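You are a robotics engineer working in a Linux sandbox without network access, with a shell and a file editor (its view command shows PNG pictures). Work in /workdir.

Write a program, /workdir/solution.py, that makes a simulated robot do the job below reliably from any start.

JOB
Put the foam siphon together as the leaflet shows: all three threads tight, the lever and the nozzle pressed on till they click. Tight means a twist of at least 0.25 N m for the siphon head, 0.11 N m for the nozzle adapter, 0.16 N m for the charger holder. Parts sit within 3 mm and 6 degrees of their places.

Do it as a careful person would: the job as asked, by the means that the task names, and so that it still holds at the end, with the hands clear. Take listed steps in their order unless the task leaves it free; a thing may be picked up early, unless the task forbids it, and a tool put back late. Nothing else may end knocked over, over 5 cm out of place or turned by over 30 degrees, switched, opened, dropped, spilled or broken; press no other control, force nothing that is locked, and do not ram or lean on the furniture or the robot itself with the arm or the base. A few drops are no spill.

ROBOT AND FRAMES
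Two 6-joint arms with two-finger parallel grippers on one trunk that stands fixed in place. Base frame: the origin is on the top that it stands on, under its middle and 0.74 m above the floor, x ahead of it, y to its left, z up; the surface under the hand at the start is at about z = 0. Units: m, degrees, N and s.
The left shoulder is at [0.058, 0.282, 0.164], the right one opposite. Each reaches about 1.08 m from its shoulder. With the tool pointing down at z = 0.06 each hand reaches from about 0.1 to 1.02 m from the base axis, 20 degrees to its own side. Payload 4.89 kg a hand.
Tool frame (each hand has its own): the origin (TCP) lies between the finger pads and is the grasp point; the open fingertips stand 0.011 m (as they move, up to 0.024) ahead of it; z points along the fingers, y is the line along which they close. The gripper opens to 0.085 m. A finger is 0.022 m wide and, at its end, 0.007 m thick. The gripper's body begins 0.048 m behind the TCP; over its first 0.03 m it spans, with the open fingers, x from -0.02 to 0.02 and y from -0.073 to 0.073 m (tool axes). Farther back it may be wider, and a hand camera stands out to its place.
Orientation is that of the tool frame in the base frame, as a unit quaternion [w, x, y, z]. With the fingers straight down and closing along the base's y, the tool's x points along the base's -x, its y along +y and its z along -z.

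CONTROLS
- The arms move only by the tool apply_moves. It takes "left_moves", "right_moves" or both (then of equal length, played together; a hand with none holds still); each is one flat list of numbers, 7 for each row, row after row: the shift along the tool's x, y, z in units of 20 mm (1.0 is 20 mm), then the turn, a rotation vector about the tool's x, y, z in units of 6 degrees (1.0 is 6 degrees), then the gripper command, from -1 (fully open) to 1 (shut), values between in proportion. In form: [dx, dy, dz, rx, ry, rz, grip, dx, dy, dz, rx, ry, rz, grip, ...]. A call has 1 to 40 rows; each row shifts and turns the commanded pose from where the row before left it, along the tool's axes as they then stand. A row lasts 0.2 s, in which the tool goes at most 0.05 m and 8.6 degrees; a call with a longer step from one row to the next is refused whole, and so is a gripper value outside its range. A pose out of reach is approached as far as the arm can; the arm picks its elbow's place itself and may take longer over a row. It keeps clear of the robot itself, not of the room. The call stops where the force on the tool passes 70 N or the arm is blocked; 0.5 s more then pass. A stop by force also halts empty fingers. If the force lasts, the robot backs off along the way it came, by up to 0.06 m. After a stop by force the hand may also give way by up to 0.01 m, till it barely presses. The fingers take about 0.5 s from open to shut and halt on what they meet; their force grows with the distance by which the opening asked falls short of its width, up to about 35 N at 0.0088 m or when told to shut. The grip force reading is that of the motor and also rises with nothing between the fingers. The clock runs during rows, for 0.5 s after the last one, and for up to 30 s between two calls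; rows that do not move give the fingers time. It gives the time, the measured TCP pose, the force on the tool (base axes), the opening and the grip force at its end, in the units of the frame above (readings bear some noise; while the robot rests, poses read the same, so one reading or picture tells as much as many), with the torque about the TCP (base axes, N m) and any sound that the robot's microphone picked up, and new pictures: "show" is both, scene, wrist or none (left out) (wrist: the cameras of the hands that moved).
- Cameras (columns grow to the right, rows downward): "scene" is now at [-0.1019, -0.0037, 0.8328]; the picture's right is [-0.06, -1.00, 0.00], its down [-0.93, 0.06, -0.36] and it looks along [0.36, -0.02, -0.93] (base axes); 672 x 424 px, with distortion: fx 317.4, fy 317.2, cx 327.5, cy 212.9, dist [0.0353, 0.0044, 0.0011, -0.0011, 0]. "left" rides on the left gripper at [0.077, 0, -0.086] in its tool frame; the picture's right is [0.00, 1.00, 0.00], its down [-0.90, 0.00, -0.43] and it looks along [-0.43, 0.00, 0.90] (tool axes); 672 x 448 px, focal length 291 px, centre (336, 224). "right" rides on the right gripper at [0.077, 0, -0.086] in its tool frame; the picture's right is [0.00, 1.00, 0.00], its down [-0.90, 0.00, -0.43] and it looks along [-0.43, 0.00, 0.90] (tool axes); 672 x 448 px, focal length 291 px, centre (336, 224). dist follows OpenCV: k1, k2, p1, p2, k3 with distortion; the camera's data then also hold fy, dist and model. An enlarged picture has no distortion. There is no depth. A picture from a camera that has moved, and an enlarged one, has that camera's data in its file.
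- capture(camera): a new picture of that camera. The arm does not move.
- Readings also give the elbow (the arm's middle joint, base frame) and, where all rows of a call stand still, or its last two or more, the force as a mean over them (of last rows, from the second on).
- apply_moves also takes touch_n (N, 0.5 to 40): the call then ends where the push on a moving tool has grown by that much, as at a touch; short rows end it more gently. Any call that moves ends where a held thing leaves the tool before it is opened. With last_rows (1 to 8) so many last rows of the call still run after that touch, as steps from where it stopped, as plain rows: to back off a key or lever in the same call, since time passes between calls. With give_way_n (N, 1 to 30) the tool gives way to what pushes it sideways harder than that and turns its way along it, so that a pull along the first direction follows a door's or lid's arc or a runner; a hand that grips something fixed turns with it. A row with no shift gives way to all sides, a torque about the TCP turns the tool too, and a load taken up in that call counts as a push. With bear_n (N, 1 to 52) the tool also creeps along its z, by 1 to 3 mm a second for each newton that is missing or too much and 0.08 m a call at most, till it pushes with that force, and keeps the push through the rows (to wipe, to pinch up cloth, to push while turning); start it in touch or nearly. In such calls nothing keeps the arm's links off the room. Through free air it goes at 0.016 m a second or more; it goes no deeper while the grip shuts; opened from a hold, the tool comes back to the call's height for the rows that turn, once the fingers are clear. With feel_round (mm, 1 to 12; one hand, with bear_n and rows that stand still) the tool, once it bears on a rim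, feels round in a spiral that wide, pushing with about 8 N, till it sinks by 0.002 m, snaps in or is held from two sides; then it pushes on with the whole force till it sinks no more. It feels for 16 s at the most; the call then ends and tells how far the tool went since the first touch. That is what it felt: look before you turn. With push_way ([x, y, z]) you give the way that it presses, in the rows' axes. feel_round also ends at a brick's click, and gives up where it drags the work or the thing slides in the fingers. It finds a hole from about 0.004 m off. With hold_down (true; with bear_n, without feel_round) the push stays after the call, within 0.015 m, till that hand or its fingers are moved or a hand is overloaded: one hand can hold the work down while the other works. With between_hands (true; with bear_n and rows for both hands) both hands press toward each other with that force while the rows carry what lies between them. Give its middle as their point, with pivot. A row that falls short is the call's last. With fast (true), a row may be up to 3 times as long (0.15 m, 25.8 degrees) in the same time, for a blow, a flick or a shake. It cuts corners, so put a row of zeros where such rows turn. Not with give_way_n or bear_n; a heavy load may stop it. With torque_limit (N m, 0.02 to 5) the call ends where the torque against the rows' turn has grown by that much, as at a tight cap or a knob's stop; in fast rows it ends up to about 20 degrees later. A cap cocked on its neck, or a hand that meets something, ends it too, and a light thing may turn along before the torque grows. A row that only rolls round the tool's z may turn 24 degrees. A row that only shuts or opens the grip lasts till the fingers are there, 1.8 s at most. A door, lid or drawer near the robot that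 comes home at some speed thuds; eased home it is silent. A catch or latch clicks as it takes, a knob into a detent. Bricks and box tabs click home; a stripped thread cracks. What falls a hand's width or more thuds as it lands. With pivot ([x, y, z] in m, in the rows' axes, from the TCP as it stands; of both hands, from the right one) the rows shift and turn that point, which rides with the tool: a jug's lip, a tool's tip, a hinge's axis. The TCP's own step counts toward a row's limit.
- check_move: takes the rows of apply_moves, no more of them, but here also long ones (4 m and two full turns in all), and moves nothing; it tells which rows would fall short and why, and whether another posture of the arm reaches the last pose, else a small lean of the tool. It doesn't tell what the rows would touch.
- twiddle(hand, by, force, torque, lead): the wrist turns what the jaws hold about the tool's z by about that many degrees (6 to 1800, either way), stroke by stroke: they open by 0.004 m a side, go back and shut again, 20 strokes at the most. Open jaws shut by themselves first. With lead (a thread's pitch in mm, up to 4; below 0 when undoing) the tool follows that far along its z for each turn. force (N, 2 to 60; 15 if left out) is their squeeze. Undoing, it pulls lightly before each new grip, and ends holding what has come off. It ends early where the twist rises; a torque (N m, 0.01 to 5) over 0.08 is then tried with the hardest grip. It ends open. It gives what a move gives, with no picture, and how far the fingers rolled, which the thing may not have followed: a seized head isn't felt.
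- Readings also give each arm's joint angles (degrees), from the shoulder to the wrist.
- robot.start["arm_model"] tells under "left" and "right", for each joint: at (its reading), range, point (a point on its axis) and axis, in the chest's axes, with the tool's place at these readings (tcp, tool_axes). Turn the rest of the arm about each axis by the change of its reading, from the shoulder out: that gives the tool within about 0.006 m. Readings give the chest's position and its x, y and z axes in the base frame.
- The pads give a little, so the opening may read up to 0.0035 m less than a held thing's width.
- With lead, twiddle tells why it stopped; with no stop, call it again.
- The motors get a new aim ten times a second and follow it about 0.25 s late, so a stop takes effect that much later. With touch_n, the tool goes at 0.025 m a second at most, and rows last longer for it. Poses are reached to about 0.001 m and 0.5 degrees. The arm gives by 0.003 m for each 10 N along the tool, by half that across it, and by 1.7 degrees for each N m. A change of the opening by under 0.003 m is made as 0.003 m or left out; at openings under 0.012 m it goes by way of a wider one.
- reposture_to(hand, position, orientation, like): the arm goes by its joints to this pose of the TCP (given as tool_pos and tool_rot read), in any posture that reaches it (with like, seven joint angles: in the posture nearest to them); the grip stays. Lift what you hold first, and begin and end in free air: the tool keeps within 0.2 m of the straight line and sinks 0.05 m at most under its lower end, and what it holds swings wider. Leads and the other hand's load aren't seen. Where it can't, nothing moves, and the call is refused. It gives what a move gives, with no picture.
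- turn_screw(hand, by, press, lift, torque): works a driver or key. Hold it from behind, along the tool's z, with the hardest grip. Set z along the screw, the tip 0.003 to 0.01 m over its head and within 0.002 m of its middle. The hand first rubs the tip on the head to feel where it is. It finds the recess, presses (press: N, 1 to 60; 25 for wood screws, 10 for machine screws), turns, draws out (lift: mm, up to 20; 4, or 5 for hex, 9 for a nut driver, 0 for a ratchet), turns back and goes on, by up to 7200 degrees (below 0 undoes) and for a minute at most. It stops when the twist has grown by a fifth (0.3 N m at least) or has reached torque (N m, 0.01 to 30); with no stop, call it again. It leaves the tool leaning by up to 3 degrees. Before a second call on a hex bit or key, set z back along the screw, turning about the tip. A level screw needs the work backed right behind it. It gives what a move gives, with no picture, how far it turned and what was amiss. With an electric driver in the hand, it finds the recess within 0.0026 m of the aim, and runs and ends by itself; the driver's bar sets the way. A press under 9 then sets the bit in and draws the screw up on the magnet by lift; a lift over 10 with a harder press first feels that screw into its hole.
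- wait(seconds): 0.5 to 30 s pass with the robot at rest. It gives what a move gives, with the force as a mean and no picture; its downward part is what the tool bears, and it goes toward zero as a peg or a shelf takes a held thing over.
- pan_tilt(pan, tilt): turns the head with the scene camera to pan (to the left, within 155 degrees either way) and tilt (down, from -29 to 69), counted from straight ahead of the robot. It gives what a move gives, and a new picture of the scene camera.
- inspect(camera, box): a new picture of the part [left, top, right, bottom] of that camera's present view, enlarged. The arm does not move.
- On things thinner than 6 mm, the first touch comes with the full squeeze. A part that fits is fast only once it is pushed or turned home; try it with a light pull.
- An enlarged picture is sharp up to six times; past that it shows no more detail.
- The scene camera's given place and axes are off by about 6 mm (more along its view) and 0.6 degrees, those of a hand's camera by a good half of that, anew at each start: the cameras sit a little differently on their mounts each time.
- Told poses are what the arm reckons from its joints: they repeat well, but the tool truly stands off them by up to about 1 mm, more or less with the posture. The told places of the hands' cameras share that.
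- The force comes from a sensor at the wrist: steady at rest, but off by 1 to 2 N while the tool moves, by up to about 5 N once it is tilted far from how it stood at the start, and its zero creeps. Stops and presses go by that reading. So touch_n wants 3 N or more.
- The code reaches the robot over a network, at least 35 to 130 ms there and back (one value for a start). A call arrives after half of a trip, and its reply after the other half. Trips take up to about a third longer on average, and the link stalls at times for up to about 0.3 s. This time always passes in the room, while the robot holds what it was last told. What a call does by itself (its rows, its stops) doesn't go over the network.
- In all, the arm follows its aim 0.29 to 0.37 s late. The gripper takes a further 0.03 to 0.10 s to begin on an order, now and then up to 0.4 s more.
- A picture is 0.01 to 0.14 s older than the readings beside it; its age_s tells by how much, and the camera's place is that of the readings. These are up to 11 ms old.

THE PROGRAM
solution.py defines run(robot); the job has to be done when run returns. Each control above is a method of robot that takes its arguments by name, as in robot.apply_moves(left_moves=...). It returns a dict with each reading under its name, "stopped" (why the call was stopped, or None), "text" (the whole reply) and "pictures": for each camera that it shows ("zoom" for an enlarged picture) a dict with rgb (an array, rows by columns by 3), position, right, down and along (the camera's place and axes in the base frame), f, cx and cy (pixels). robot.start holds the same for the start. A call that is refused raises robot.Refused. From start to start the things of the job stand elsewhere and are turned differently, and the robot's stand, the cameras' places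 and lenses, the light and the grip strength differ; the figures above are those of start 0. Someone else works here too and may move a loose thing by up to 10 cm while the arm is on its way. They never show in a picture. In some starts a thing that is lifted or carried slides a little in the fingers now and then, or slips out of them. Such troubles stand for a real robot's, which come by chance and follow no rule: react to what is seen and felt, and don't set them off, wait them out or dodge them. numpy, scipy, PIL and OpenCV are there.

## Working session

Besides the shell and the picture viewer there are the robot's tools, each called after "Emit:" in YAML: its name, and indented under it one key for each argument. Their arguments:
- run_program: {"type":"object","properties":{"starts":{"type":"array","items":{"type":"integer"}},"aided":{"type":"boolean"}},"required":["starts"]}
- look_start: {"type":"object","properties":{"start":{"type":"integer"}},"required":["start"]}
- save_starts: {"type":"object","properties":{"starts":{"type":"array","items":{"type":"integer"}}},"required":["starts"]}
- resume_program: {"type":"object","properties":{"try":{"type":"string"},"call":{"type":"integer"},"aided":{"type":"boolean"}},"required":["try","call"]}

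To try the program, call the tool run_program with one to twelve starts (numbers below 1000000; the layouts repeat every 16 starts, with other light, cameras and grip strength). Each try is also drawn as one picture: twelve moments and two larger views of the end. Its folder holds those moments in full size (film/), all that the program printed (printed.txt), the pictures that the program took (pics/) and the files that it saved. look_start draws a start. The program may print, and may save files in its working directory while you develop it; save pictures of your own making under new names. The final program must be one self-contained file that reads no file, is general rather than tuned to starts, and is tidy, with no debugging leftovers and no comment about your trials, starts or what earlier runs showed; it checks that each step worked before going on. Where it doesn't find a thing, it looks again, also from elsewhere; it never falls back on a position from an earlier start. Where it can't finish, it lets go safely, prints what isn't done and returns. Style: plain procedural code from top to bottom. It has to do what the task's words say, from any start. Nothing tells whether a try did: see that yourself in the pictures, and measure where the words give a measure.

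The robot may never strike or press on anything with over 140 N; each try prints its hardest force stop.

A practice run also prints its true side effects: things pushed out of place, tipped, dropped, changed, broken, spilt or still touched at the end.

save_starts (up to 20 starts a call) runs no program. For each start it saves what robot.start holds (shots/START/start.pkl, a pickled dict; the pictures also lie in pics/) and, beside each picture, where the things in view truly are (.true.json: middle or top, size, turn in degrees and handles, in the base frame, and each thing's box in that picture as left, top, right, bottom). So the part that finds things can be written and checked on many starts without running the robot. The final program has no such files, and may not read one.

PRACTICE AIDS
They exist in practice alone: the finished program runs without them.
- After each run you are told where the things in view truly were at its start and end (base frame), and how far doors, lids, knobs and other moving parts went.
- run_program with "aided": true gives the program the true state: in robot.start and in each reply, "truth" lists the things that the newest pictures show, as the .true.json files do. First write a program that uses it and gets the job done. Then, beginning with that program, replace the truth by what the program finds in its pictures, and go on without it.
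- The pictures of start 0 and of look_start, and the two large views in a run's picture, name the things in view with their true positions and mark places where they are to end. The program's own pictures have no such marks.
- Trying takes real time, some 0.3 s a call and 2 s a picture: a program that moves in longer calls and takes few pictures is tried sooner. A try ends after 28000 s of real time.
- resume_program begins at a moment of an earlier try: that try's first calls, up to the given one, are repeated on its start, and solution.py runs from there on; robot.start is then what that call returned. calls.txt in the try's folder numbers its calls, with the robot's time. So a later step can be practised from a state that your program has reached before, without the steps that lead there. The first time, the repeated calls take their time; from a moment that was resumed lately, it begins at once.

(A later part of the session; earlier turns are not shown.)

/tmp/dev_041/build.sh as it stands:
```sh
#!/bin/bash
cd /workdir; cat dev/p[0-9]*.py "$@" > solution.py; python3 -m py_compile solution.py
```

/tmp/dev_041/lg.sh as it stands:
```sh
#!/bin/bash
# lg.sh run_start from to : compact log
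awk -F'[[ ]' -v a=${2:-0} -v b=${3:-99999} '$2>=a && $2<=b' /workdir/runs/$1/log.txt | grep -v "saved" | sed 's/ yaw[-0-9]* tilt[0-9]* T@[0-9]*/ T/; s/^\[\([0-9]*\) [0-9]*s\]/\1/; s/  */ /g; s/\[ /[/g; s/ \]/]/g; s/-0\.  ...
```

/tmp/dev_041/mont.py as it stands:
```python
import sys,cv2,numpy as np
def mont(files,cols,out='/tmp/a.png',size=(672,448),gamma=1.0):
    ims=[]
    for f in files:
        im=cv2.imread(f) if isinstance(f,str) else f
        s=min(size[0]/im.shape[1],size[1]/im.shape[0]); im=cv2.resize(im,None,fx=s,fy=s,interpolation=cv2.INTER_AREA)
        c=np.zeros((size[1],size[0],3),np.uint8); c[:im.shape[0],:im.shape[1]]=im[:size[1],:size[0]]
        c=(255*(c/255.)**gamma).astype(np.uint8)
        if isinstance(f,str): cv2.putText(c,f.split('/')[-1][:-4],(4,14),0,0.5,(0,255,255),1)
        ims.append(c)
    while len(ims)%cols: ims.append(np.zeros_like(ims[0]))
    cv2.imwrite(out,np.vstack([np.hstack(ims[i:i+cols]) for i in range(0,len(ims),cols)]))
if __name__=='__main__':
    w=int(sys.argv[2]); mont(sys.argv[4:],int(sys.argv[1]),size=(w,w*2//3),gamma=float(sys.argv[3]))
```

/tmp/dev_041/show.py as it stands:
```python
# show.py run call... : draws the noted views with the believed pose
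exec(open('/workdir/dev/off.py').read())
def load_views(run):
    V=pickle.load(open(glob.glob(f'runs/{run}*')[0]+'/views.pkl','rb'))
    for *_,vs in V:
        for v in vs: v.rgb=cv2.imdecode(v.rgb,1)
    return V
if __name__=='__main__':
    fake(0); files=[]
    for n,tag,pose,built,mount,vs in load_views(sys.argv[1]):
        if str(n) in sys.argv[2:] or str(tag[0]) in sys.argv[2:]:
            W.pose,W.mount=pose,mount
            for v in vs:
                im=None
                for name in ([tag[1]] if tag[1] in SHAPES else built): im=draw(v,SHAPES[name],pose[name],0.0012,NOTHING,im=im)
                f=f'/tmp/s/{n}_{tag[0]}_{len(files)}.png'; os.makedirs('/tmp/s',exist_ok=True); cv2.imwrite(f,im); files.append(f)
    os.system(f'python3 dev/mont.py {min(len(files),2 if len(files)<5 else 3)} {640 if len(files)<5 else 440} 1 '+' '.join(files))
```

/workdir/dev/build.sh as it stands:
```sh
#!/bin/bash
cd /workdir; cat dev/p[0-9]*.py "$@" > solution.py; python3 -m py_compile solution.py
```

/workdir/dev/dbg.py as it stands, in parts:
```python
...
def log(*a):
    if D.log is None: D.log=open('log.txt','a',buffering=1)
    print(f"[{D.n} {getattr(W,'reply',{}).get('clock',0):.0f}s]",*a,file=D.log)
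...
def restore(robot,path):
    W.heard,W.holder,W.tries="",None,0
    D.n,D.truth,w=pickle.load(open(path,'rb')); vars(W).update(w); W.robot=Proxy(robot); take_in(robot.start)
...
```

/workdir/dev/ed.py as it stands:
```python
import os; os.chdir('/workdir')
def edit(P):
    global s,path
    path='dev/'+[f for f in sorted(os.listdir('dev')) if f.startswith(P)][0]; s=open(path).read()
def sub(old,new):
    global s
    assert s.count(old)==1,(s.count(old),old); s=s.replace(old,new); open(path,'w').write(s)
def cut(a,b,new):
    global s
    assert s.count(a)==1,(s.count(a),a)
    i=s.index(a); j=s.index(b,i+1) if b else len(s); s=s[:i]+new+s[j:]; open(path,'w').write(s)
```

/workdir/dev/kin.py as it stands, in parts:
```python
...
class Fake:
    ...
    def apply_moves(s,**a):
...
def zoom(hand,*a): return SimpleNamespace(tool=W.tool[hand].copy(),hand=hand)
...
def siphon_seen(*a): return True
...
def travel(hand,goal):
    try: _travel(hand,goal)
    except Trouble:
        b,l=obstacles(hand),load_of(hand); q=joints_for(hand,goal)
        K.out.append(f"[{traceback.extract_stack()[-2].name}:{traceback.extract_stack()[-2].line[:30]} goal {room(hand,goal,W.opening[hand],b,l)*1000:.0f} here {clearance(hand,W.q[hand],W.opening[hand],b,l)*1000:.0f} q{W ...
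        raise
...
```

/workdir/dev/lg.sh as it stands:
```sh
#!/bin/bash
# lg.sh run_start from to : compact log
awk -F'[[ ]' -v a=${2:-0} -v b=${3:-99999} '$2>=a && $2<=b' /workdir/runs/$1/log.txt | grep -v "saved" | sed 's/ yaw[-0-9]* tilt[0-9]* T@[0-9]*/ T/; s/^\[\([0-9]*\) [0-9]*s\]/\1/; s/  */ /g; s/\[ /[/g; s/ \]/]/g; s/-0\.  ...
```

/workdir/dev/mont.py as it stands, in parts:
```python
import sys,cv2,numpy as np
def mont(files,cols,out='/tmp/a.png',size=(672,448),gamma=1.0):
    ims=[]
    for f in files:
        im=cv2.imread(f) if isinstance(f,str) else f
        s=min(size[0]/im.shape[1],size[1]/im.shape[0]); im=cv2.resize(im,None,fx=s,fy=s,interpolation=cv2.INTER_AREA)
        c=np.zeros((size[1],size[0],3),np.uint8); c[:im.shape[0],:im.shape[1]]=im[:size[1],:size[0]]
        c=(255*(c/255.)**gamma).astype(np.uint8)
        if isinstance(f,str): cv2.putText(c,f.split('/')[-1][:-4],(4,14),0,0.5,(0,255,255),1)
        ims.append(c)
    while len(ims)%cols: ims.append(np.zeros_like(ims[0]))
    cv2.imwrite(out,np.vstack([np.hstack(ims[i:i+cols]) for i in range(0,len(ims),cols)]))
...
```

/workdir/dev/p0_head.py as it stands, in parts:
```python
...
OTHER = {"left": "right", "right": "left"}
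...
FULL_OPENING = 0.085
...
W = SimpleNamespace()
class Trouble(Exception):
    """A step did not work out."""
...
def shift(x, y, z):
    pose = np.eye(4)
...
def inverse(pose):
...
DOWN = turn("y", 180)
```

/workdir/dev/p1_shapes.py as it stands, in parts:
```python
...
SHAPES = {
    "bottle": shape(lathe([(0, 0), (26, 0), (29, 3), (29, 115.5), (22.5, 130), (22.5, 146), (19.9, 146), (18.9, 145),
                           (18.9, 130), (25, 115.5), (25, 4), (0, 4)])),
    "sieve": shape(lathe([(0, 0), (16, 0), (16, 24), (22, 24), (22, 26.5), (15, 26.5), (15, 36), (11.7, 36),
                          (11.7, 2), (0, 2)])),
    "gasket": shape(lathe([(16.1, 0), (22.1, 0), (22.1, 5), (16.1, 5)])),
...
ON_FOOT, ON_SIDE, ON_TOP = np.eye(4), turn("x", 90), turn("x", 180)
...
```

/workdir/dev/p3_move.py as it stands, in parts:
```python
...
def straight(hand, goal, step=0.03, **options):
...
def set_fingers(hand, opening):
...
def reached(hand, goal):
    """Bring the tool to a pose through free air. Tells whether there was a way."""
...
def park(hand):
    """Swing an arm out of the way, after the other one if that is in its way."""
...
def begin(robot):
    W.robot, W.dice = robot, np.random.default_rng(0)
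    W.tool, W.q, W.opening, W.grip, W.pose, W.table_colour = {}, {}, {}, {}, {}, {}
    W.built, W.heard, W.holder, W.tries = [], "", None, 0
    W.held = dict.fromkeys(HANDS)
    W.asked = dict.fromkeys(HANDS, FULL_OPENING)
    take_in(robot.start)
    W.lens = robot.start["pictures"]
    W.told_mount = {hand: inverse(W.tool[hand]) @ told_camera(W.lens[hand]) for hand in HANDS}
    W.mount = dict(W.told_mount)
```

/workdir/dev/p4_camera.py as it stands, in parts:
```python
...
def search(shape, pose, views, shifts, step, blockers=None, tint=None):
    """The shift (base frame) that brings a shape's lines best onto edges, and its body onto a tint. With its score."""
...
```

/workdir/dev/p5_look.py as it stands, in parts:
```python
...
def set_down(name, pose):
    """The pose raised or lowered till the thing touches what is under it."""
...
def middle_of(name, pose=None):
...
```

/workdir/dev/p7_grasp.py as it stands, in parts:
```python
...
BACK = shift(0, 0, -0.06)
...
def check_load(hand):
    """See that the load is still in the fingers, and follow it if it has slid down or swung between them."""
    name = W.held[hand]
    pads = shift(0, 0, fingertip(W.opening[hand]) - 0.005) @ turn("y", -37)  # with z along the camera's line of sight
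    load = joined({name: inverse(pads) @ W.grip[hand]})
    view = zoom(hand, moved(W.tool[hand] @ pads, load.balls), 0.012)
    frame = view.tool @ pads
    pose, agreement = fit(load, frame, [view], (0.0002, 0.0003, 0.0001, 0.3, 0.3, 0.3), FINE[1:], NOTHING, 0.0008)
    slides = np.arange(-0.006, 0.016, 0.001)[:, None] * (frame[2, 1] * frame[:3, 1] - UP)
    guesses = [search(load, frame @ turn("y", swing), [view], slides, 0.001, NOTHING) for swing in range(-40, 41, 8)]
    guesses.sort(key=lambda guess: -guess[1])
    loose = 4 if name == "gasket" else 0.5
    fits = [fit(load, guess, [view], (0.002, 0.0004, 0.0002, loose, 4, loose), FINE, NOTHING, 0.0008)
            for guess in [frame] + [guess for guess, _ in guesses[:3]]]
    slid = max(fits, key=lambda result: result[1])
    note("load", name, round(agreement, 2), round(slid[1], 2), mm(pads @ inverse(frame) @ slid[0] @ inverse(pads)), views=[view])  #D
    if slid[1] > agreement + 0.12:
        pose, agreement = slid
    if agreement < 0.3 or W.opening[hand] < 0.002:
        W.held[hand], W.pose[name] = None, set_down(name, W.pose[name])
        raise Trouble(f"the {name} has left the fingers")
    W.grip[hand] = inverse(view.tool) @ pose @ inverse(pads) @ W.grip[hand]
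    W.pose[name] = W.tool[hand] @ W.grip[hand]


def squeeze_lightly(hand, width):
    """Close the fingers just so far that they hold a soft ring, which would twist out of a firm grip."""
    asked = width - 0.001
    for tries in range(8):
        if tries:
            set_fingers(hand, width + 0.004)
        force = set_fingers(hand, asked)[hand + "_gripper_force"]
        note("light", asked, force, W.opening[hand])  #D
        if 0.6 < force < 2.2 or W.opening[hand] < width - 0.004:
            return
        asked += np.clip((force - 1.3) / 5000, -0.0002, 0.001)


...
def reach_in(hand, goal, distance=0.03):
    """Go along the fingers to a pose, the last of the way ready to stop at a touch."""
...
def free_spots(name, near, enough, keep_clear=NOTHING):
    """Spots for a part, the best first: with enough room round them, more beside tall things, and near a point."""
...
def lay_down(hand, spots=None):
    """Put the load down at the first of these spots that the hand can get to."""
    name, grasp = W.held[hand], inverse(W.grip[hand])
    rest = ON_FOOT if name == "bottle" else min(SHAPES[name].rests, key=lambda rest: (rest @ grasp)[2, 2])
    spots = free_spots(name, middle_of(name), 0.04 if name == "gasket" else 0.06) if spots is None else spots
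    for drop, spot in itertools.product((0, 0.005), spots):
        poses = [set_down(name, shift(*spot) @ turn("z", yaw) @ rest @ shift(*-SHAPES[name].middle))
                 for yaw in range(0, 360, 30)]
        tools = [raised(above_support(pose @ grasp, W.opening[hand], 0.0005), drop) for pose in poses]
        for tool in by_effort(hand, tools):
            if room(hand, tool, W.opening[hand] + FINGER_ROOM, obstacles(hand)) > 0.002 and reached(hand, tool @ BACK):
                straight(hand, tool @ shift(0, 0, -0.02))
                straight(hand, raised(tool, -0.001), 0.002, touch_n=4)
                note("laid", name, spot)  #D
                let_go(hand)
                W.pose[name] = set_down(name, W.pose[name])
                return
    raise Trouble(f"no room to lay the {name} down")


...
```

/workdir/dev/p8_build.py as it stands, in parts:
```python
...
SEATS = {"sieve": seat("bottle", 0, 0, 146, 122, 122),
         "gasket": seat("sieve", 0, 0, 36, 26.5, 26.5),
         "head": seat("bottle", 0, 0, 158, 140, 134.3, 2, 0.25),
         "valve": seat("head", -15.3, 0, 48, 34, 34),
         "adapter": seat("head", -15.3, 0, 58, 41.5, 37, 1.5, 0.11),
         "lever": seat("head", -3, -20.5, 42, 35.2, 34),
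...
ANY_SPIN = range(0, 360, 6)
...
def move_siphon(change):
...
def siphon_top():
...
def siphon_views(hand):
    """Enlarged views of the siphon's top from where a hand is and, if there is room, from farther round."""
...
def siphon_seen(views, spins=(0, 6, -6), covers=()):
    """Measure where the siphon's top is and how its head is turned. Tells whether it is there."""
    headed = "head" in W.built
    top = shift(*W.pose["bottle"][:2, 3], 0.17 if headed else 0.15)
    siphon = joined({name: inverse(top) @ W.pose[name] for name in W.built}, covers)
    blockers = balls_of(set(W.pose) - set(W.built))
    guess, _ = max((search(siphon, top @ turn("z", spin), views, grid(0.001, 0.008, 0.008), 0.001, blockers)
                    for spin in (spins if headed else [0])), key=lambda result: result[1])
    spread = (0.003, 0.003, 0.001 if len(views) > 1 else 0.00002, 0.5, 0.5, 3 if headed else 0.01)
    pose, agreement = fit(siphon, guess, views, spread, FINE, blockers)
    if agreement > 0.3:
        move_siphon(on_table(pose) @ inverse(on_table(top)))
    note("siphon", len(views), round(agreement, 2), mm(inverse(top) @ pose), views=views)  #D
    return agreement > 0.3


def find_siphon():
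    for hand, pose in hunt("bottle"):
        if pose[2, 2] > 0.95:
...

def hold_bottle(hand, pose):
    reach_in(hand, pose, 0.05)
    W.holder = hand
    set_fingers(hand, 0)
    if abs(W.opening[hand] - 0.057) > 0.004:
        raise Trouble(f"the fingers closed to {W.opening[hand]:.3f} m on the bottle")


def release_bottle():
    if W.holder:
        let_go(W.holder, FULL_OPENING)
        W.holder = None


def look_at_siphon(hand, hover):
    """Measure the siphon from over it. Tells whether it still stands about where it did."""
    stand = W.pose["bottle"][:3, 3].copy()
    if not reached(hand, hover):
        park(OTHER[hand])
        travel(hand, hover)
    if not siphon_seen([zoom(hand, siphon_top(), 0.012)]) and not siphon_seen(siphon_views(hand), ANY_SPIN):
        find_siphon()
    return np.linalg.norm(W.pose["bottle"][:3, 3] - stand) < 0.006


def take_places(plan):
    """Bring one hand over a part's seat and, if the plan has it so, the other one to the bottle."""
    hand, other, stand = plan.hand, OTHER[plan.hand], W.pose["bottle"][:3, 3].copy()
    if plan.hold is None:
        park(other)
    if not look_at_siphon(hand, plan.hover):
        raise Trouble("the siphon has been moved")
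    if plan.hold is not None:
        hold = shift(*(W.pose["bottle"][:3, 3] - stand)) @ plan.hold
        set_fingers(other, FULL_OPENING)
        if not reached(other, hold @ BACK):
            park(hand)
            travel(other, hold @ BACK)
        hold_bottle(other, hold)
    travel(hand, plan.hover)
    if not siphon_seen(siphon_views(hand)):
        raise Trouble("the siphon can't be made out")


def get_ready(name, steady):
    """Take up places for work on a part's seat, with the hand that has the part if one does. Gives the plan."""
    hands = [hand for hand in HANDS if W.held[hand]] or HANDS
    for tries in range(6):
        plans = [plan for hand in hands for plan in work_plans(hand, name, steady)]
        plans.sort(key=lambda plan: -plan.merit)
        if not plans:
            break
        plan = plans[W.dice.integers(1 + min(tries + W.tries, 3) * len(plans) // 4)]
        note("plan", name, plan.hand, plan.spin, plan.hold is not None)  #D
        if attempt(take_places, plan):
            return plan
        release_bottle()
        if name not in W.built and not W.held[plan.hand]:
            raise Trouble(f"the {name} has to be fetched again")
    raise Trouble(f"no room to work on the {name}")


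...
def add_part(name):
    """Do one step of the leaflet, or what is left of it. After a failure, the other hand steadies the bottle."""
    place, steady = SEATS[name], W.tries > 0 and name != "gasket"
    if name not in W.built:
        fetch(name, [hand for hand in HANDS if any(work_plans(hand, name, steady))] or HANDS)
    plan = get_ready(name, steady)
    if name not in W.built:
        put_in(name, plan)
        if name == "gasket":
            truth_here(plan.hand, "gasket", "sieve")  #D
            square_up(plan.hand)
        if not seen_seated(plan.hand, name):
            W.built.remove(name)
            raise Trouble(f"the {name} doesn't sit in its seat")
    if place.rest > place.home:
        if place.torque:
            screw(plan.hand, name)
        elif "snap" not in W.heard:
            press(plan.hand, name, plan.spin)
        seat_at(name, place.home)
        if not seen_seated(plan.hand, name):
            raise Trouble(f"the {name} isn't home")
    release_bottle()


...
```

```bash
cd /workdir
for s in 32 33 34 35 36 37 38 39 45 46 47; do echo "== $s"; grep -E 'TROUBLE|STOP|thud|drag|met ' runs/054_start$s/log.txt | cut -c1-140 | head -8; done; echo; W=170 dev/lg.sh 054_start44 150 290 | head -50
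```

```text
== 32
== 33
[447 879s] TROUBLE add_part no room to work on the lever
[643 1311s] TROUBLE add_part the nozzle is no longer where it was
== 34
[664 1398s] TROUBLE add_part no free way for the left arm
== 35
[263 573s] TROUBLE add_part the fingers closed to 0.000 m on the valve
[486 1028s] met [-2.6 -0.2 -5.2 -0.2 -0.3  0.4] [ 47.5  29.4 119.1 176.9  89.2   4.3] [1.2, 0.6, 2.9] stopped in row 2 (left hand): the forc
[487 1030s] TROUBLE add_part the left hand met something on its way in
[522 1110s] TROUBLE add_part no way to hand the lever over
== 36
== 37
[284 596s] TROUBLE add_part no way to hand the adapter over
[434 910s] TROUBLE add_part the lever doesn't sit still in the fingers
== 38
[407 830s] TROUBLE add_part the lever doesn't sit still in the fingers
== 39
[589 1170s] TROUBLE add_part no way to hand the nozzle over
== 45
[283 589s] TROUBLE add_part the fingers closed to 0.000 m on the valve
== 46
[497 989s] TROUBLE add_part the holder doesn't sit still in the fingers
[522 1052s] STOP stopped in row 22 (left hand): the held thing left the tool; the commanded pose is now the measured one
[523 1057s] TROUBLE add_part the holder has left the fingers
[556 1156s] TROUBLE add_part no way to take hold of the holder
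[579 1249s] drag holder left 16 0.05 0.0301 [-0.04    0.0693  0.    ]
[704 1520s] HEARD thud
[704 1520s] STOP stopped in row 23 (right hand): the held thing left the tool; the commanded pose is now the measured one
[705 1526s] TROUBLE take_places the nozzle has left the fingers
== 47

150 siphon 2 0.55 [-0.3 0 0.6 0 0.2 0] [338.8 80.5 73] yaw0 tilt0 bottle:-
151 load gasket 0.72 0.75 [0.8 0.1 0.5 0.7 -0.8 -2.5] [363.7 111.1 209.4] yaw20 tilt0 gasket:-
155 in gasket [-0.3 0.8 37.3 0.1 -0.2 0.2]
158 gasket:- sieve:-
163 squared 0.045 0.1
169 squared 0.045 0.1
175 squared 0.045 0.0
180 nudged [0 0 -12.7 -0.3 0 0.1] [0.2, 0.1, 3.2]
185 nudged [0.1 -0.1 -12.7 0.2 0 0] [0.2, -0.4, 2.8]
190 siphon 2 0.58 [-0.2 -0.6 0.4 0 -0.1 0] [338.6 79.9 73] yaw0 tilt0 bottle:-
190 seat gasket [0.68 0.68] [-0.2 0.1 0.2 -0.3 0.4 0] [338.6 79.9 151] yaw20 tilt0 gasket:-
190 start head 0
196 close head 0.63 [412 184.6 28] yaw-107 tilt0 head:-
196 way right 0 0 58
199 hover head 0.53 [0.3 0.3 0 0 0 0.2] [412 184.6 28] yaw-107 tilt0 head:-
204 load head 0.59 0.6 [-0.2 -0.1 0.1 0.1 -0.3 -0.1] [411.6 184.5 86.8] yaw-107 tilt0 head:-
204 plan head right 260 True
206 siphon 1 0.7 [0.1 0.2 0 0 0.1 0] [338.6 80.1 73] yaw0 tilt0 bottle:-
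215 siphon 2 0.67 [0.2 -0.4 -0.1 -0.1 0.1 0] [338.8 79.7 73] yaw0 tilt0 bottle:-
216 load head 0.26 0.37 [-0.1 0.2 2.8 0.2 -1.8 0.1] [368.8 106.8 235.6] yaw-100 tilt0 head:-
216 TROUBLE add_part the head has left the fingers
221 start head 1
223 HEARD thud, thud, thud
228 close head 0.2 [338.8 79.7 168] yaw0 tilt0 head:-
236 close head 0.24 [338.8 79.7 168] yaw0 tilt0 head:-
255 close head 0.21 [-83.7 80.5 33.1] yaw0 tilt90 head:-
259 close head 0.12 [-78.7 332.1 33.2] yaw-177 tilt154 head:-
280 close head 0.25 [-73.7 338.3 37.6] yaw90 tilt158 head:-
285 close head 0.15 [-77.8 -353.2 32.7] yaw-111 tilt161 head:-
289 close head 0.34 [-74.6 -86 34.5] yaw-9 tilt92 head:-
```

```bash
cd /workdir; python3 dev/show.py 054_start44 204 216; sed -n '214,226p' runs/054_start44/calls.txt | cut -c1-200; for s in 32 33 34 35 36 37 38 39 44 45 46 47; do grep -h ' load ' runs/054_start$s/log.txt | awk -v s=$s '{m=($5>$6?$5:$6); if (m<0.5) print s,$1,$4,$5,$6}' ; done | head -40
```

```text
214 485.0 s apply_moves
215 485.1 s inspect
216 485.4 s inspect
217 487.2 s apply_moves
218 488.8 s apply_moves
219 496.9 s apply_moves
220 505.7 s apply_moves
221 507.6 s apply_moves
222 510.6 s apply_moves
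223 512.0 s apply_moves
224 520.8 s apply_moves
225 523.0 s apply_moves
226 523.1 s inspect
32 [498 holder 0.4 0.39
32 [518 holder 0.46 0.46
33 [555 holder 0.38 0.41
34 [539 holder 0.43 0.46
34 [547 holder 0.48 0.49
36 [531 holder 0.47 0.49
37 [171 head 0.42 0.47
37 [184 head 0.43 0.46
37 [561 holder 0.41 0.44
38 [165 head 0.45 0.44
38 [178 head 0.47 0.47
38 [548 holder 0.46 0.49
39 [523 holder 0.47 0.48
44 [216 head 0.26 0.37
45 [618 holder 0.49 0.49
45 [638 holder 0.47 0.49
46 [174 head 0.41 0.44
46 [523 holder 0.04 0.06
46 [596 holder 0.47 0.47
46 [601 holder 0.38 0.39
46 [609 holder 0.38 0.39
46 [621 holder 0.38 0.4
46 [705 nozzle 0.01 0.06
47 [459 charger 0.45 0.48
47 [509 holder 0.44 0.46
47 [514 holder 0.42 0.44
47 [522 holder 0.38 0.45
```

View /tmp/a.png

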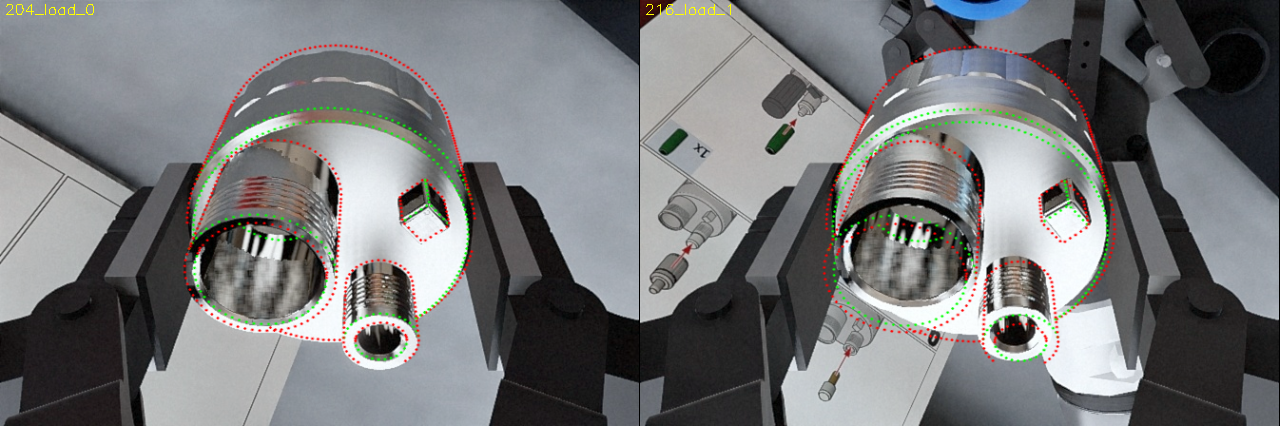

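```bash
cd /workdir; export W=130; f(){ echo "== $1"; dev/lg.sh 054_start$1 $2 $3 | sed 's/ yaw.*//'; }; f 33 425 470; f 33 630 660; f 34 640 680;  f 35 250 275; f 35 475 530; f 37 270 290; f 37 415 436; f 38 390 408; f 39 575 590; f 45 270 290; f 46 480 580
python3 - <<'EOF'
import pickle
from types import SimpleNamespace
for n,a,_,_,_,vs in pickle.load(open('/workdir/runs/054_start46/views.pkl','rb')):
    if n in (523,705): print(n,a,[v.opening for v in vs])
EOF
```

```text
== 33
427 load lever 0.75 0.77 [-0.4 0.2 0 0.5 0.3 -0.2] [298.2 -114.7 128.2]
429 meet lever 0.86 [-0.4 0.9 -0.3 -0.5 1.5 1] [298.2 -114.9 128.2]
435 load lever 0.55 0.58 [-2.7 0.1 -3.7 0 7.5 0.4] [298.6 -114.1 128.4]
439 load lever 0.56 0.61 [6.9 0.1 -0.8 0.3 -29.1 0.1] [270.7 -114.7 176.7]
441 meet lever 0.9 [0.5 -0.3 -0.6 -0.1 -0.2 -0.4] [270.7 -114.6 176.7]
447 load lever 0.84 0.85 [-0.2 0.3 -0.1 0 -0.4 -0.2] [270.7 -115.2 176.3]
447 TROUBLE add_part no room to work on the lever
451 laid lever [0.32 -0.22 0]
455 start lever 1
461 close lever 0.74 [320.1 -220.5 8.8]
461 way left 0 6 16
464 hover lever 0.47 [0.2 -0.3 0 0 0 -0.8] [320.1 -220.5 8.8]
469 load lever 0.5 0.55 [-0.1 -0.1 0.3 -0.8 -0.2 -0.2] [321.2 -214.2 68.9]
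469 plan lever left 0 True
== 33
630 siphon 2 0.54 [2.3 3 0 0.3 0.2 -8.7] [327 109.8 162.3]
630 seat holder [0.53 0.53] [0 -0.6 0.2 -0.5 0.2 0.1] [325.8 94.9 210.3]
632 start nozzle 0
640 close nozzle 0.92 [402.3 -177.1 8]
640 way left 1 0 16
643 hover nozzle 0.01 [0.3 -0.2 0 0 0 0.1] [402.3 -177.1 8]
643 TROUBLE add_part the nozzle is no longer where it was
645 start nozzle 1
652 close nozzle 0.0 [402.3 -177.1 8]
660 close nozzle 0.0 [402.3 -177.1 8]
== 34
641 load nozzle 0.35 0.66 [-0.9 -0.2 -0.7 -0.5 -0.1 0] [224.2 64.6 136.2]
641 plan nozzle left 140 True
643 siphon 1 0.55 [-0.6 -3.1 0 -0.2 0.2 -0.7] [304.7 9.9 162.3]
652 siphon 2 0.48 [-1.2 0.6 1.3 -0.2 0 0] [303.5 10.5 162.3]
653 load nozzle 0.66 0.66 [0.1 0 -0.1 0 0.1 0] [323.2 -3.6 285.7]
657 in nozzle [0.1 -0.2 30.8 -0.3 -0.1 -0.1]
663 siphon 2 0.49 [-0.2 -0.1 1.3 -0.2 0 -1.2] [303.3 10.4 162.3]
663 seat nozzle [0.8 0.8] [-0.1 0 1.9 -0.4 0.7 0] [291.7 20.3 223.3]
664 TROUBLE add_part no free way for the left arm
670 start nozzle 1
670 plan nozzle left 310 True
673 siphon 1 0.57 [0.3 -0.6 0 -0.1 0.1 -0.5] [303.6 9.7 162.3]
== 35
252 close valve 0.88 [202.2 397 20]
252 way right -1 45 12
258 hover valve 0.64 [0.1 1.2 0.1 0 0 0] [202.2 397 20]
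263 TROUBLE add_part the fingers closed to 0.000 m on the valve
265 start valve 1
== 35
481 close lever 0.74 [391.3 -148.5 8.1]
481 way left 1 28 4
484 hover lever 0.53 [-0.1 0.1 0 0 0 0.9] [391.3 -148.5 8.1]
486 met [-2.6 -0.2 -5.2 -0.2 -0.3 0.4] [47.5 29.4 119.1 176.9 89.2 4.3] [1.2, 0.6, 2.9] stopped in row 2 (left hand): the force on
487 TROUBLE add_part the left hand met something on its way in
489 start lever 1
495 close lever 0.73 [391.3 -148.3 8]
495 way left -1 0 16
498 hover lever 0.63 [0 -0.4 0 0 0 -0.2] [391.3 -148.3 8]
503 load lever 0.67 0.67 [0.3 0.4 0.2 0.8 -0.3 -0.6] [391.5 -148.5 67.5]
506 laid lever [0.34 -0.18 0]
513 close lever 0.69 [339.8 -180.3 8]
513 way left 1 0 4
516 hover lever 0.62 [-0.2 0.5 0 0 0 -0.2] [339.8 -180.3 8]
521 load lever 0.62 0.76 [10.3 -0.1 4.9 0 -31.5 -0.4] [339.7 -179.1 68.1]
522 TROUBLE add_part no way to hand the lever over
525 laid lever [0.34 -0.18 0]
529 start lever 2
== 37
272 hover adapter 0.59 [0.7 0.2 0 0 0 0.1] [291.1 -237.7 10.4]
277 load adapter 0.66 0.67 [0.2 0.2 0.2 0 0.8 0] [291.8 -237.4 70.6]
282 load adapter 0.62 0.64 [0.1 -0.1 -0.2 0 0.4 0] [299.2 208 100.7]
284 meet adapter 0.83 [-0.2 2.8 -1.6 0.9 -1.4 -0.1] [299.1 208.1 100.7]
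284 TROUBLE add_part no way to hand the adapter over
289 laid adapter [0.36 0.3 0]
== 37
419 close lever 0.69 [159.3 -218.3 8.3]
419 way left 1 17 4
422 hover lever 0.49 [-0.1 0.8 0 0 0 0.5] [159.3 -218.3 8.3]
427 load lever 0.57 0.65 [0.6 -0.1 -0.2 -0.5 -2.9 0] [163.5 -234.6 66.2]
432 load lever 0.46 0.71 [10.2 -0.4 0.7 1.5 -38.8 1.6] [312.1 -210.2 111.3]
434 meet lever 0.43 [22 -2 -1.7 0.3 19.2 -31.1] [305.2 -199.4 119.2]
434 TROUBLE add_part the lever doesn't sit still in the fingers
== 38
393 close lever 0.69 [387.2 -168 8]
393 way left 1 0 4
396 hover lever 0.6 [-0.4 0.3 0 0 0 0] [387.2 -168 8]
401 load lever 0.6 0.62 [-1.2 0.1 -0.6 0 0.8 0.1] [386.4 -167.9 67.8]
405 load lever 0.55 0.68 [14 -0.4 5.8 0.2 -49.7 -0.7] [221.6 -127.3 135.7]
407 meet lever 0.38 [26.8 -9.5 -8.1 -3.1 25.7 -42] [225.7 -114.5 143.7]
407 TROUBLE add_part the lever doesn't sit still in the fingers
== 39
580 close nozzle 0.91 [320.8 -21.3 8]
580 way right 1 30 16
583 hover nozzle 0.9 [0.3 -0.2 0 0 0 -0.1] [320.8 -21.3 8]
588 load nozzle 0.65 0.84 [2 -0.5 0.3 -0.5 -5.2 0.8] [350.8 -17.6 60.1]
589 TROUBLE add_part no way to hand the nozzle over
== 45
275 close valve 0.79 [108.4 249.3 12]
275 way right 0 0 12
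278 hover valve 0.54 [0.2 1.3 0.1 0 0 0] [108.4 249.3 12]
283 TROUBLE add_part the fingers closed to 0.000 m on the valve
285 start valve 1
== 46
480 hover holder 0.54 [-0.2 0.5 0 0 0 -0.3] [392.4 -237 14.7]
485 load holder 0.45 0.62 [-0.1 -0.1 -2 0 0.6 0.4] [392.9 -236.9 74.2]
490 load holder 0.51 0.5 [-0.5 0 0.2 0 1.7 0] [327.3 201.4 124.7]
492 meet holder 0.74 [-0.6 -2.8 0.9 -0.7 0.3 -0.5] [327.3 201.4 124.7]
495 load holder 0.25 0.6 [14.1 0.8 7.1 0.1 -23.6 -0.1] [326.6 209.6 119.8]
497 meet holder 0.51 [1 -11.6 -7.7 -23.5 0 -0.2] [327.7 214.7 112.1]
497 TROUBLE add_part the holder doesn't sit still in the fingers
502 laid holder [0.42 0.32 0]
506 start holder 1
512 close holder 0.81 [422.3 325.9 15.9]
512 way left 1 3 30
515 hover holder 0.64 [0.6 0.3 -0.1 0 0 0] [422.3 325.9 15.9]
520 load holder 0.6 0.62 [-0.3 -0.1 0.2 0 0.2 -0.5] [425.4 327.2 75.5]
522 STOP stopped in row 22 (left hand): the held thing left the tool
523 load holder 0.04 0.06 [-0.9 0.2 0.5 0 4.7 0.1] [301.2 136 104.8]
523 TROUBLE add_part the holder has left the fingers
524 start holder 2
530 close holder 0.1 [301.2 136 39.9]
538 close holder 0.07 [301.2 136 39.9]
556 close holder 0.52 [449.5 73.8 14.7]
556 TROUBLE add_part no way to take hold of the holder
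558 start holder 3
574 close holder 0.79 [449.9 73.6 14.3]
579 drag holder left 16 0.05 0.0301 [-0.04 0.0693 0]
523 ('load', 'holder') [0.0]
705 ('load', 'nozzle') [0.0]
```

```bash
cd /workdir; export W=130; f(){ echo "== $1"; dev/lg.sh 054_start$1 $2 $3 | sed 's/ [a-z]*:-//'; }; f 35 263 310; f 45 283 330; python3 dev/show.py 054_start45 275 278 $(grep ' close valve' runs/054_start45/log.txt | sed -n 2p | tr -d '[' | cut -d' ' -f1)
```

```text
== 35
263 TROUBLE add_part the fingers closed to 0.000 m on the valve
265 start valve 1
282 close valve 0.73 [268 361.7 14.2] yaw-115 tilt81
282 way right -1 9 12
289 hover valve 0.55 [0.3 0.3 0 0 0 -0.5] [268 361.7 14.2] yaw-115 tilt81
294 load valve 0.68 0.7 [-0.3 0 -0.5 0 -0.7 -0.2] [276.9 357.5 73.6] yaw-116 tilt81
297 laid valve [0.3 0.18 0]
304 close valve 0.86 [297.8 177.9 6.1] yaw-120 tilt90
304 way right 1 0 7
307 hover valve 0.76 [-0.3 0.4 0 0 0 0.2] [297.8 177.9 6.1] yaw-120 tilt90
== 45
283 TROUBLE add_part the fingers closed to 0.000 m on the valve
285 start valve 1
302 close valve 0.14 [356 19.8 4.5] yaw-170 tilt89
321 close valve 0.82 [141.3 184.6 11.2] yaw172 tilt123
321 way right -1 4 12
324 hover valve 0.69 [0.6 0.4 0 0 0 -0.1] [141.3 184.6 11.2] yaw172 tilt123
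329 load valve 0.7 0.76 [-0.3 -0.3 0.1 -0.4 1.6 -0.8] [138.6 187.7 71.4] yaw172 tilt123
```

View /tmp/a.png

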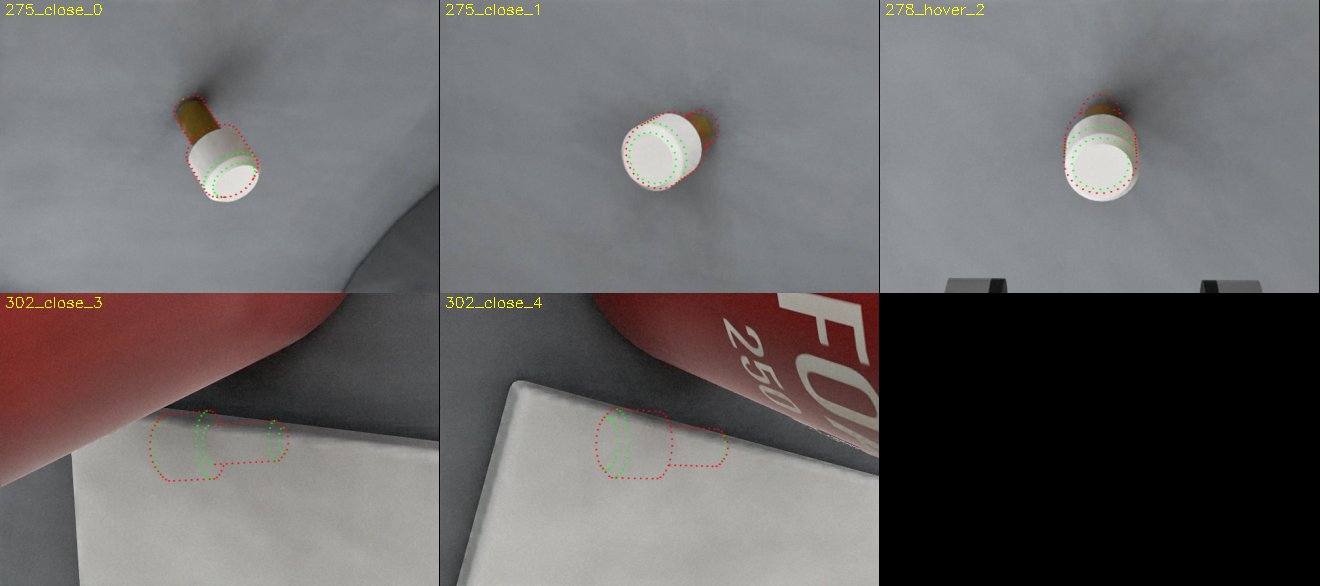

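```bash
cd /workdir; cat > /tmp/e.py <<'EOF'
exec(open('/workdir/dev/ed.py').read())
edit('p7')
cut('''    if slid[1] > agreement + 0.12:''','''def squeeze_lightly''','''    if slid[1] > min(agreement + 0.12, 1.25 * agreement):
        pose, agreement = slid
    if agreement < 0.3:
        set_fingers(hand, 0)
    if W.opening[hand] < 0.002:
        W.held[hand], W.pose[name] = None, set_down(name, W.pose[name])
        raise Trouble(f"the {name} has left the fingers")
    if agreement < 0.3 - 0.03 * W.tries:
        raise Trouble(f"the {name} can't be made out in the fingers")
    W.grip[hand] = inverse(view.tool) @ pose @ inverse(pads) @ W.grip[hand]
    W.pose[name] = W.tool[hand] @ W.grip[hand]


''')
EOF
python3 /tmp/e.py; sed -n '277,284p' runs/054_start45/calls.txt
cat > dev/t1.py <<'EOF'
def run1(robot):
    r=robot.capture(camera='right')
    print(robot.start['right_opening'],[(t['name'],t['centre'],t['tilt']) for t in r['truth'] if 'valve' in t['name']])
    r=robot.apply_moves(right_moves=[0,0,0,0,0,0,1]*3,show='wrist')
    print(r['right_opening'],[(t['name'],t['centre'],t['tilt']) for t in r['truth'] if 'valve' in t['name']])
EOF
dev/build.sh dev/dbg.py dev/t1.py
```

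```text
277 581.3 s apply_moves
278 581.4 s inspect
279 582.9 s apply_moves
280 585.2 s apply_moves
281 586.5 s apply_moves
282 587.8 s apply_moves
283 589.2 s apply_moves
284 598.3 s apply_moves
```

Emit:
resume_program:
  try: "054_start45"
  call: 280
  aided: true

```text
start 45: the program ran to its end; ended at 587 s after 2 calls; force stops 0; side effects: none; picture: runs/055_start45/film.png
truly, at the start (base frame, m): siphon bottle middle [0.116, 0.083, 0.073], turned -79.0 degrees; infusion sieve middle [0.401, 0.228, 0.018], turned 176.0 degrees; head gasket middle [0.219, 0.249, 0.023], turned 91.0 degrees; gas charger middle [0.418, -0.156, 0.033], turned -134.0 degrees; siphon head middle [0.467, 0.35, 0.028], turned 118.0 degrees; nozzle adapter middle [0.308, 0.114, 0.011], turned -16.0 degrees; siphon lever middle [0.139, 0.168, 0.008], turned 91.0 degrees; charger holder middle [0.099, -0.047, 0.015], turned 157.0 degrees; foam nozzle middle [0.248, 0.093, 0.008], turned -166.0 degrees; siphon leaflet middle [0.59, 0.047, 0.133], turned -91.0 degrees; charger rack middle [0.28, -0.035, 0.019], turned -90.0 degrees
truly, at the end (base frame, m): piston valve middle [0.142, 0.185, 0.011], turned -154.0 degrees; siphon head middle [0.399, 0.022, 0.162], turned 100.0 degrees; siphon lever middle [0.139, 0.167, 0.008], turned -130.0 degrees; charger holder middle [0.099, -0.047, 0.015], turned 157.0 degrees; foam nozzle middle [0.248, 0.093, 0.008], turned -166.0 degrees; sieve rack middle [0.258, 0.295, 0.017], turned -89.0 degrees; charger rack middle [0.28, -0.035, 0.019], turned -90.0 degrees
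0.0232 [('piston valve', [0.142, 0.185, 0.011], 123)]
0.0 [('piston valve', [0.142, 0.185, 0.011], 123)]
calls 0 real 507
```

```bash
cd /workdir; for d in runs/04[149]_start*; do grep -H MOVED $d/log.txt | python3 -c "
import sys,re,numpy as np
for l in sys.stdin:
    m=re.search(r'runs/(\S+)/log.txt:\[(\d+) .*MOVED (.*?) (\[.*?\]) (\d+) (\[.*?\]) (\S+)',l)
    a,b=np.array(eval(m[4])),np.array(eval(m[6])); d=np.linalg.norm((a-b)[:2])
    if d>.02 and a[2]<.08 and b[2]<.08: print(m[1],m[2],m[3],round(d,3),'since',m[5])
" | head -4; done | head -30; grep -c 'no longer\|closed to 0.000' runs/04[149]_start*/log.txt | grep -v ':0'
```

```text
041_start7 252 bottle 0.029 since 251
041_start7 253 bottle 0.074 since 252
049_start17 726 nozzle 0.051 since 725
049_start17 728 nozzle 0.042 since 727
runs/044_start2/log.txt:1
runs/049_start19/log.txt:3
```

```bash
cd /workdir; cat > /tmp/e.py <<'EOF'
exec(open('/workdir/dev/ed.py').read())
edit('p3')
sub('''    W.built, W.heard, W.holder, W.tries = [], "", None, 0
''','''    W.built, W.heard, W.holder, W.tries, W.siphon_lost = [], "", None, 0, False
''')
edit('p8')
sub('''    if agreement > 0.3:
        move_siphon(''','''    W.siphon_lost = agreement < 0.3
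    if not W.siphon_lost:
        move_siphon(''')
sub('''    return agreement > 0.3


def find_siphon():
''','''    return not W.siphon_lost


def find_siphon():
    """Look over the whole table for a siphon that isn't where it stood."""
''')
cut('''def hold_bottle(hand, pose):''','''def release_bottle''','''def check_stand(hand):
    """Measure the siphon from over it, and see that it still stands about where it did."""
    stand = W.pose["bottle"][:3, 3].copy()
    seen = siphon_seen([zoom(hand, siphon_top(), 0.012)]) or siphon_seen(siphon_views(hand), ANY_SPIN)
    if not seen or np.linalg.norm(W.pose["bottle"][:3, 3] - stand) > 0.006:
        raise Trouble("the siphon isn't where it stood")


def hold_bottle(hand, pose):
    """Take hold of the bottle from the side, under the eye of the other hand's camera."""
    for distance in (0.05, 0.03):
        straight(hand, pose @ shift(0, 0, -distance), touch_n=5)
        check_stand(OTHER[hand])
    reach_in(hand, pose)
    W.holder = hand
    set_fingers(hand, 0)
    if abs(W.opening[hand] - 0.057) > 0.004:
        raise Trouble(f"the fingers closed to {W.opening[hand]:.3f} m on the bottle")


''')
cut('''def look_at_siphon(''','''def get_ready''','''def take_places(plan):
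    """Bring one hand over a part's seat and, if the plan has it so, the other one to the bottle."""
    hand, other, stand = plan.hand, OTHER[plan.hand], W.pose["bottle"][:3, 3].copy()
    if plan.hold is None or not reached(hand, plan.hover):
        park(other)
        travel(hand, plan.hover)
    check_stand(hand)
    if plan.hold is not None:
        hold = shift(*(W.pose["bottle"][:3, 3] - stand)) @ plan.hold
        set_fingers(other, FULL_OPENING)
        if not reached(other, hold @ BACK):
            park(hand)
            travel(other, hold @ BACK)
            travel(hand, plan.hover)
        hold_bottle(other, hold)
    if not siphon_seen(siphon_views(hand)):
        raise Trouble("the siphon can't be made out")


''')
sub('''    for tries in range(6):
        plans = [''','''    for tries in range(6):
        if W.siphon_lost:
            find_siphon()
        plans = [''')
sub('''    place, steady = SEATS[name], W.tries > 0 and name != "gasket"
''','''    place, steady = SEATS[name], W.tries > 0 and name != "gasket"
    if any(W.held.values()):
        raise Trouble("a hand isn't free")
    if W.siphon_lost:
        find_siphon()
''')
edit('p7')
cut('''    name, grasp = W.held[hand], inverse(W.grip[hand])
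    rest = ON_FOOT''','''        poses = [set_down(name, shift(*spot)''','''    name, grasp = W.held[hand], inverse(W.grip[hand])
    steady = ON_FOOT if name == "bottle" else min(SHAPES[name].rests, key=lambda rest: (rest @ grasp)[2, 2])
    hanging = DOWN @ W.grip[hand] @ shift(*grasp[:3, 3])
    spots = free_spots(name, middle_of(name), 0.04 if name == "gasket" else 0.06) if spots is None else spots
    for (rest, drop), spot in itertools.product(((steady, 0), (steady, 0.005), (hanging, 0.002)), spots):
''')
EOF
python3 /tmp/e.py; grep -n 'def lay_down' -A24 dev/p7_grasp.py; sed -n 1,200p dev/kin.py | grep -n 'siphon\|look_at\|hold_bottle'
```

```text
300:def lay_down(hand, spots=None):
301-    """Put the load down at the first of these spots that the hand can get to."""
302-    name, grasp = W.held[hand], inverse(W.grip[hand])
303-    steady = ON_FOOT if name == "bottle" else min(SHAPES[name].rests, key=lambda rest: (rest @ grasp)[2, 2])
304-    hanging = DOWN @ W.grip[hand] @ shift(*grasp[:3, 3])
305-    spots = free_spots(name, middle_of(name), 0.04 if name == "gasket" else 0.06) if spots is None else spots
306-    for (rest, drop), spot in itertools.product(((steady, 0), (steady, 0.005), (hanging, 0.002)), spots):
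307-        poses = [set_down(name, shift(*spot) @ turn("z", yaw) @ rest @ shift(*-SHAPES[name].middle))
308-                 for yaw in range(0, 360, 30)]
309-        tools = [raised(above_support(pose @ grasp, W.opening[hand], 0.0005), drop) for pose in poses]
310-        for tool in by_effort(hand, tools):
311-            if room(hand, tool, W.opening[hand] + FINGER_ROOM, obstacles(hand)) > 0.002 and reached(hand, tool @ BACK):
312-                straight(hand, tool @ shift(0, 0, -0.02))
313-                straight(hand, raised(tool, -0.001), 0.002, touch_n=4)
314-                note("laid", name, spot)  #D
315-                let_go(hand)
316-                W.pose[name] = set_down(name, W.pose[name])
317-                return
318-    raise Trouble(f"no room to lay the {name} down")
319-
320-
321-def whereabouts(name, takers):
322-    """Hands and poses with which to look for a part: where it was, all over the table, and in its seat.
323-
324-    The seat comes first if the part may have dropped into it.
39:def siphon_seen(*a): return True
42:    siphon_views(hand)
45:_close_on,_hold_bottle,_screw,_put_in,_roll=close_on,hold_bottle,screw,put_in,roll
47:def hold_bottle(hand,pose):
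48:    reach_in(hand,pose,.05); K.width[hand]=.057; _hold_bottle(hand,pose)
```

```bash
cd /workdir; cat > /tmp/e.py <<'EOF'
exec(open('/workdir/dev/ed.py').read())
edit('p8')
cut('''    for distance in (0.05, 0.03):''','''    W.holder = hand''','''    for short in (0.03, 0):
        check_stand(OTHER[hand])
        reach_in(hand, pose @ shift(0, 0, -short), 0.027)
''')
EOF
python3 /tmp/e.py; sed -i 's/W.heard,W.holder,W.tries="",None,0/W.heard,W.holder,W.tries,W.siphon_lost="",None,0,False/' dev/dbg.py
sed -i 's/    reach_in(hand,pose,.05); K.width\[hand\]=.057; _hold_bottle(hand,pose)/    K.width[hand]=.057; _hold_bottle(hand,pose)/' dev/kin.py; sed -n 8,60p dev/kin.py; grep -h 'saved' runs/054_start32/log.txt runs/054_start36/log.txt | tr '\n' ' '
```

```text
class Fake:
    Refused=ZeroDivisionError
    def __init__(s): s.T=dict(W.tool); s.o=dict(W.opening); s.q=dict(W.q)
    def reply(s,stopped=None):
        r={'stopped':stopped,'heard':'snap'}
        for h in HANDS:
            x,y,z,w=Rotation.from_matrix(s.T[h][:3,:3]).as_quat()
            r.update({h+'_tool_rot':[w,x,y,z],h+'_tool_pos':s.T[h][:3,3],h+'_joint angles':np.insert(s.q[h],2,0),h+'_opening':s.o[h],h+'_gripper_force':1.7,h+'_moment':[0,0,K.twist],h+'_contact_force':[0,0,0]})
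        return r
    def apply_moves(s,**a):
        K.calls+=1
        for h in HANDS:
            if h+'_moves' in a:
                rows=np.reshape(a[h+'_moves'],(-1,7)); assert 0<len(rows)<=40,len(rows)
                for r in rows:
                    assert np.linalg.norm(r[:3])<=2.5 and (np.linalg.norm(r[3:6])<=8.6/6 or (abs(r[3:5]).max()<1e-6 and abs(r[5])<=4.0001)),r
                    s.T[h]=s.T[h]@twist(np.r_[r[:3]*.02,np.radians(r[3:6]*6)]); LOWEST[:]-=4; HIGHEST[:]+=4; q=joints_for(h,s.T[h]); LOWEST[:]+=4; HIGHEST[:]-=4
                    if q is None: K.out.append('!!UNREACH '+'<'.join(f.name for f in traceback.extract_stack()[-4:-8:-1])) if 'UNREACH' not in ''.join(K.out[-1:]) else 0
                    else: s.q[h]=q
                    asked=(1-r[6])/2*.085
                    if asked>K.width[h]+.002 and s.o[h]<=K.width[h]: K.width[h]=0
                    s.o[h]=max(asked,K.width[h])
                K.clock+=.2*len(rows)+.5
        return s.reply()
def zoom(hand,*a): return SimpleNamespace(tool=W.tool[hand].copy(),hand=hand)
def fit(shape,pose,*a,**k): return pose,.8
def search(shape,pose,*a,**k): return pose,.8
def poses_at(*a): return []
def tint_share(*a): return 1
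def mouth_merit(p,v): return -np.linalg.norm(p-W.pose["holder"])
def check_load(hand): pass
def siphon_seen(*a): return True
def truth_here(*a): pass
def seen_seated(hand,name):
    siphon_views(hand)
    if name=='head' and height_of(name)<.135: W.pose[name]=W.pose[name]@turn('z',K.spin)
    return True
_close_on,_hold_bottle,_screw,_put_in,_roll=close_on,hold_bottle,screw,put_in,roll
def close_on(hand,name,place,grasp): K.width[hand]=place.width; _close_on(hand,name,place,grasp)
def hold_bottle(hand,pose):
    K.width[hand]=.057; _hold_bottle(hand,pose)
def roll(hand,degrees,rate,drop=0,**o):
    K.width[hand]=K.w; r=_roll(hand,degrees,rate,drop,**o)
    if rate==8: W.reply['stopped']='torque'
    K.twist=1. if rate==2.5 else 0; W.reply[hand+'_moment'][2]=K.twist
    return r
def screw(hand,name): K.w=PINCHES[name][0].width; K.twist=0; _screw(hand,name)
def put_in(name,plan): _put_in(name,plan)
def attempt(step,*a):
    try: step(*a)
    except Trouble as e: K.out.append(f'!!{e}'); return False
    return True
_travel=travel
[38 89s] saved bottle real 180 [39 91s] saved sieve real 186 [70 142s] saved gasket real 243 [149 274s] saved head real 348 [226 439s] saved valve real 676 [259 499s] saved adapter real 723 [381 720s] saved lever real 1084 [447 862s] saved charger real 1267 [480 925s] saved holder real 1313 [575 1133s] saved nozzle real 1631 [39 90s] saved bottle real 202 [40 92s] saved sieve real 203 [71 147s] saved gasket real 251 [150 293s] saved head real 356 [220 454s] saved valve real 671 [255 524s] saved adapter real 722 [377 744s] saved lever real 1101 [440 872s] saved charger real 1261 [474 943s] saved holder real 1312 [583 1182s] saved nozzle real 1624 
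```

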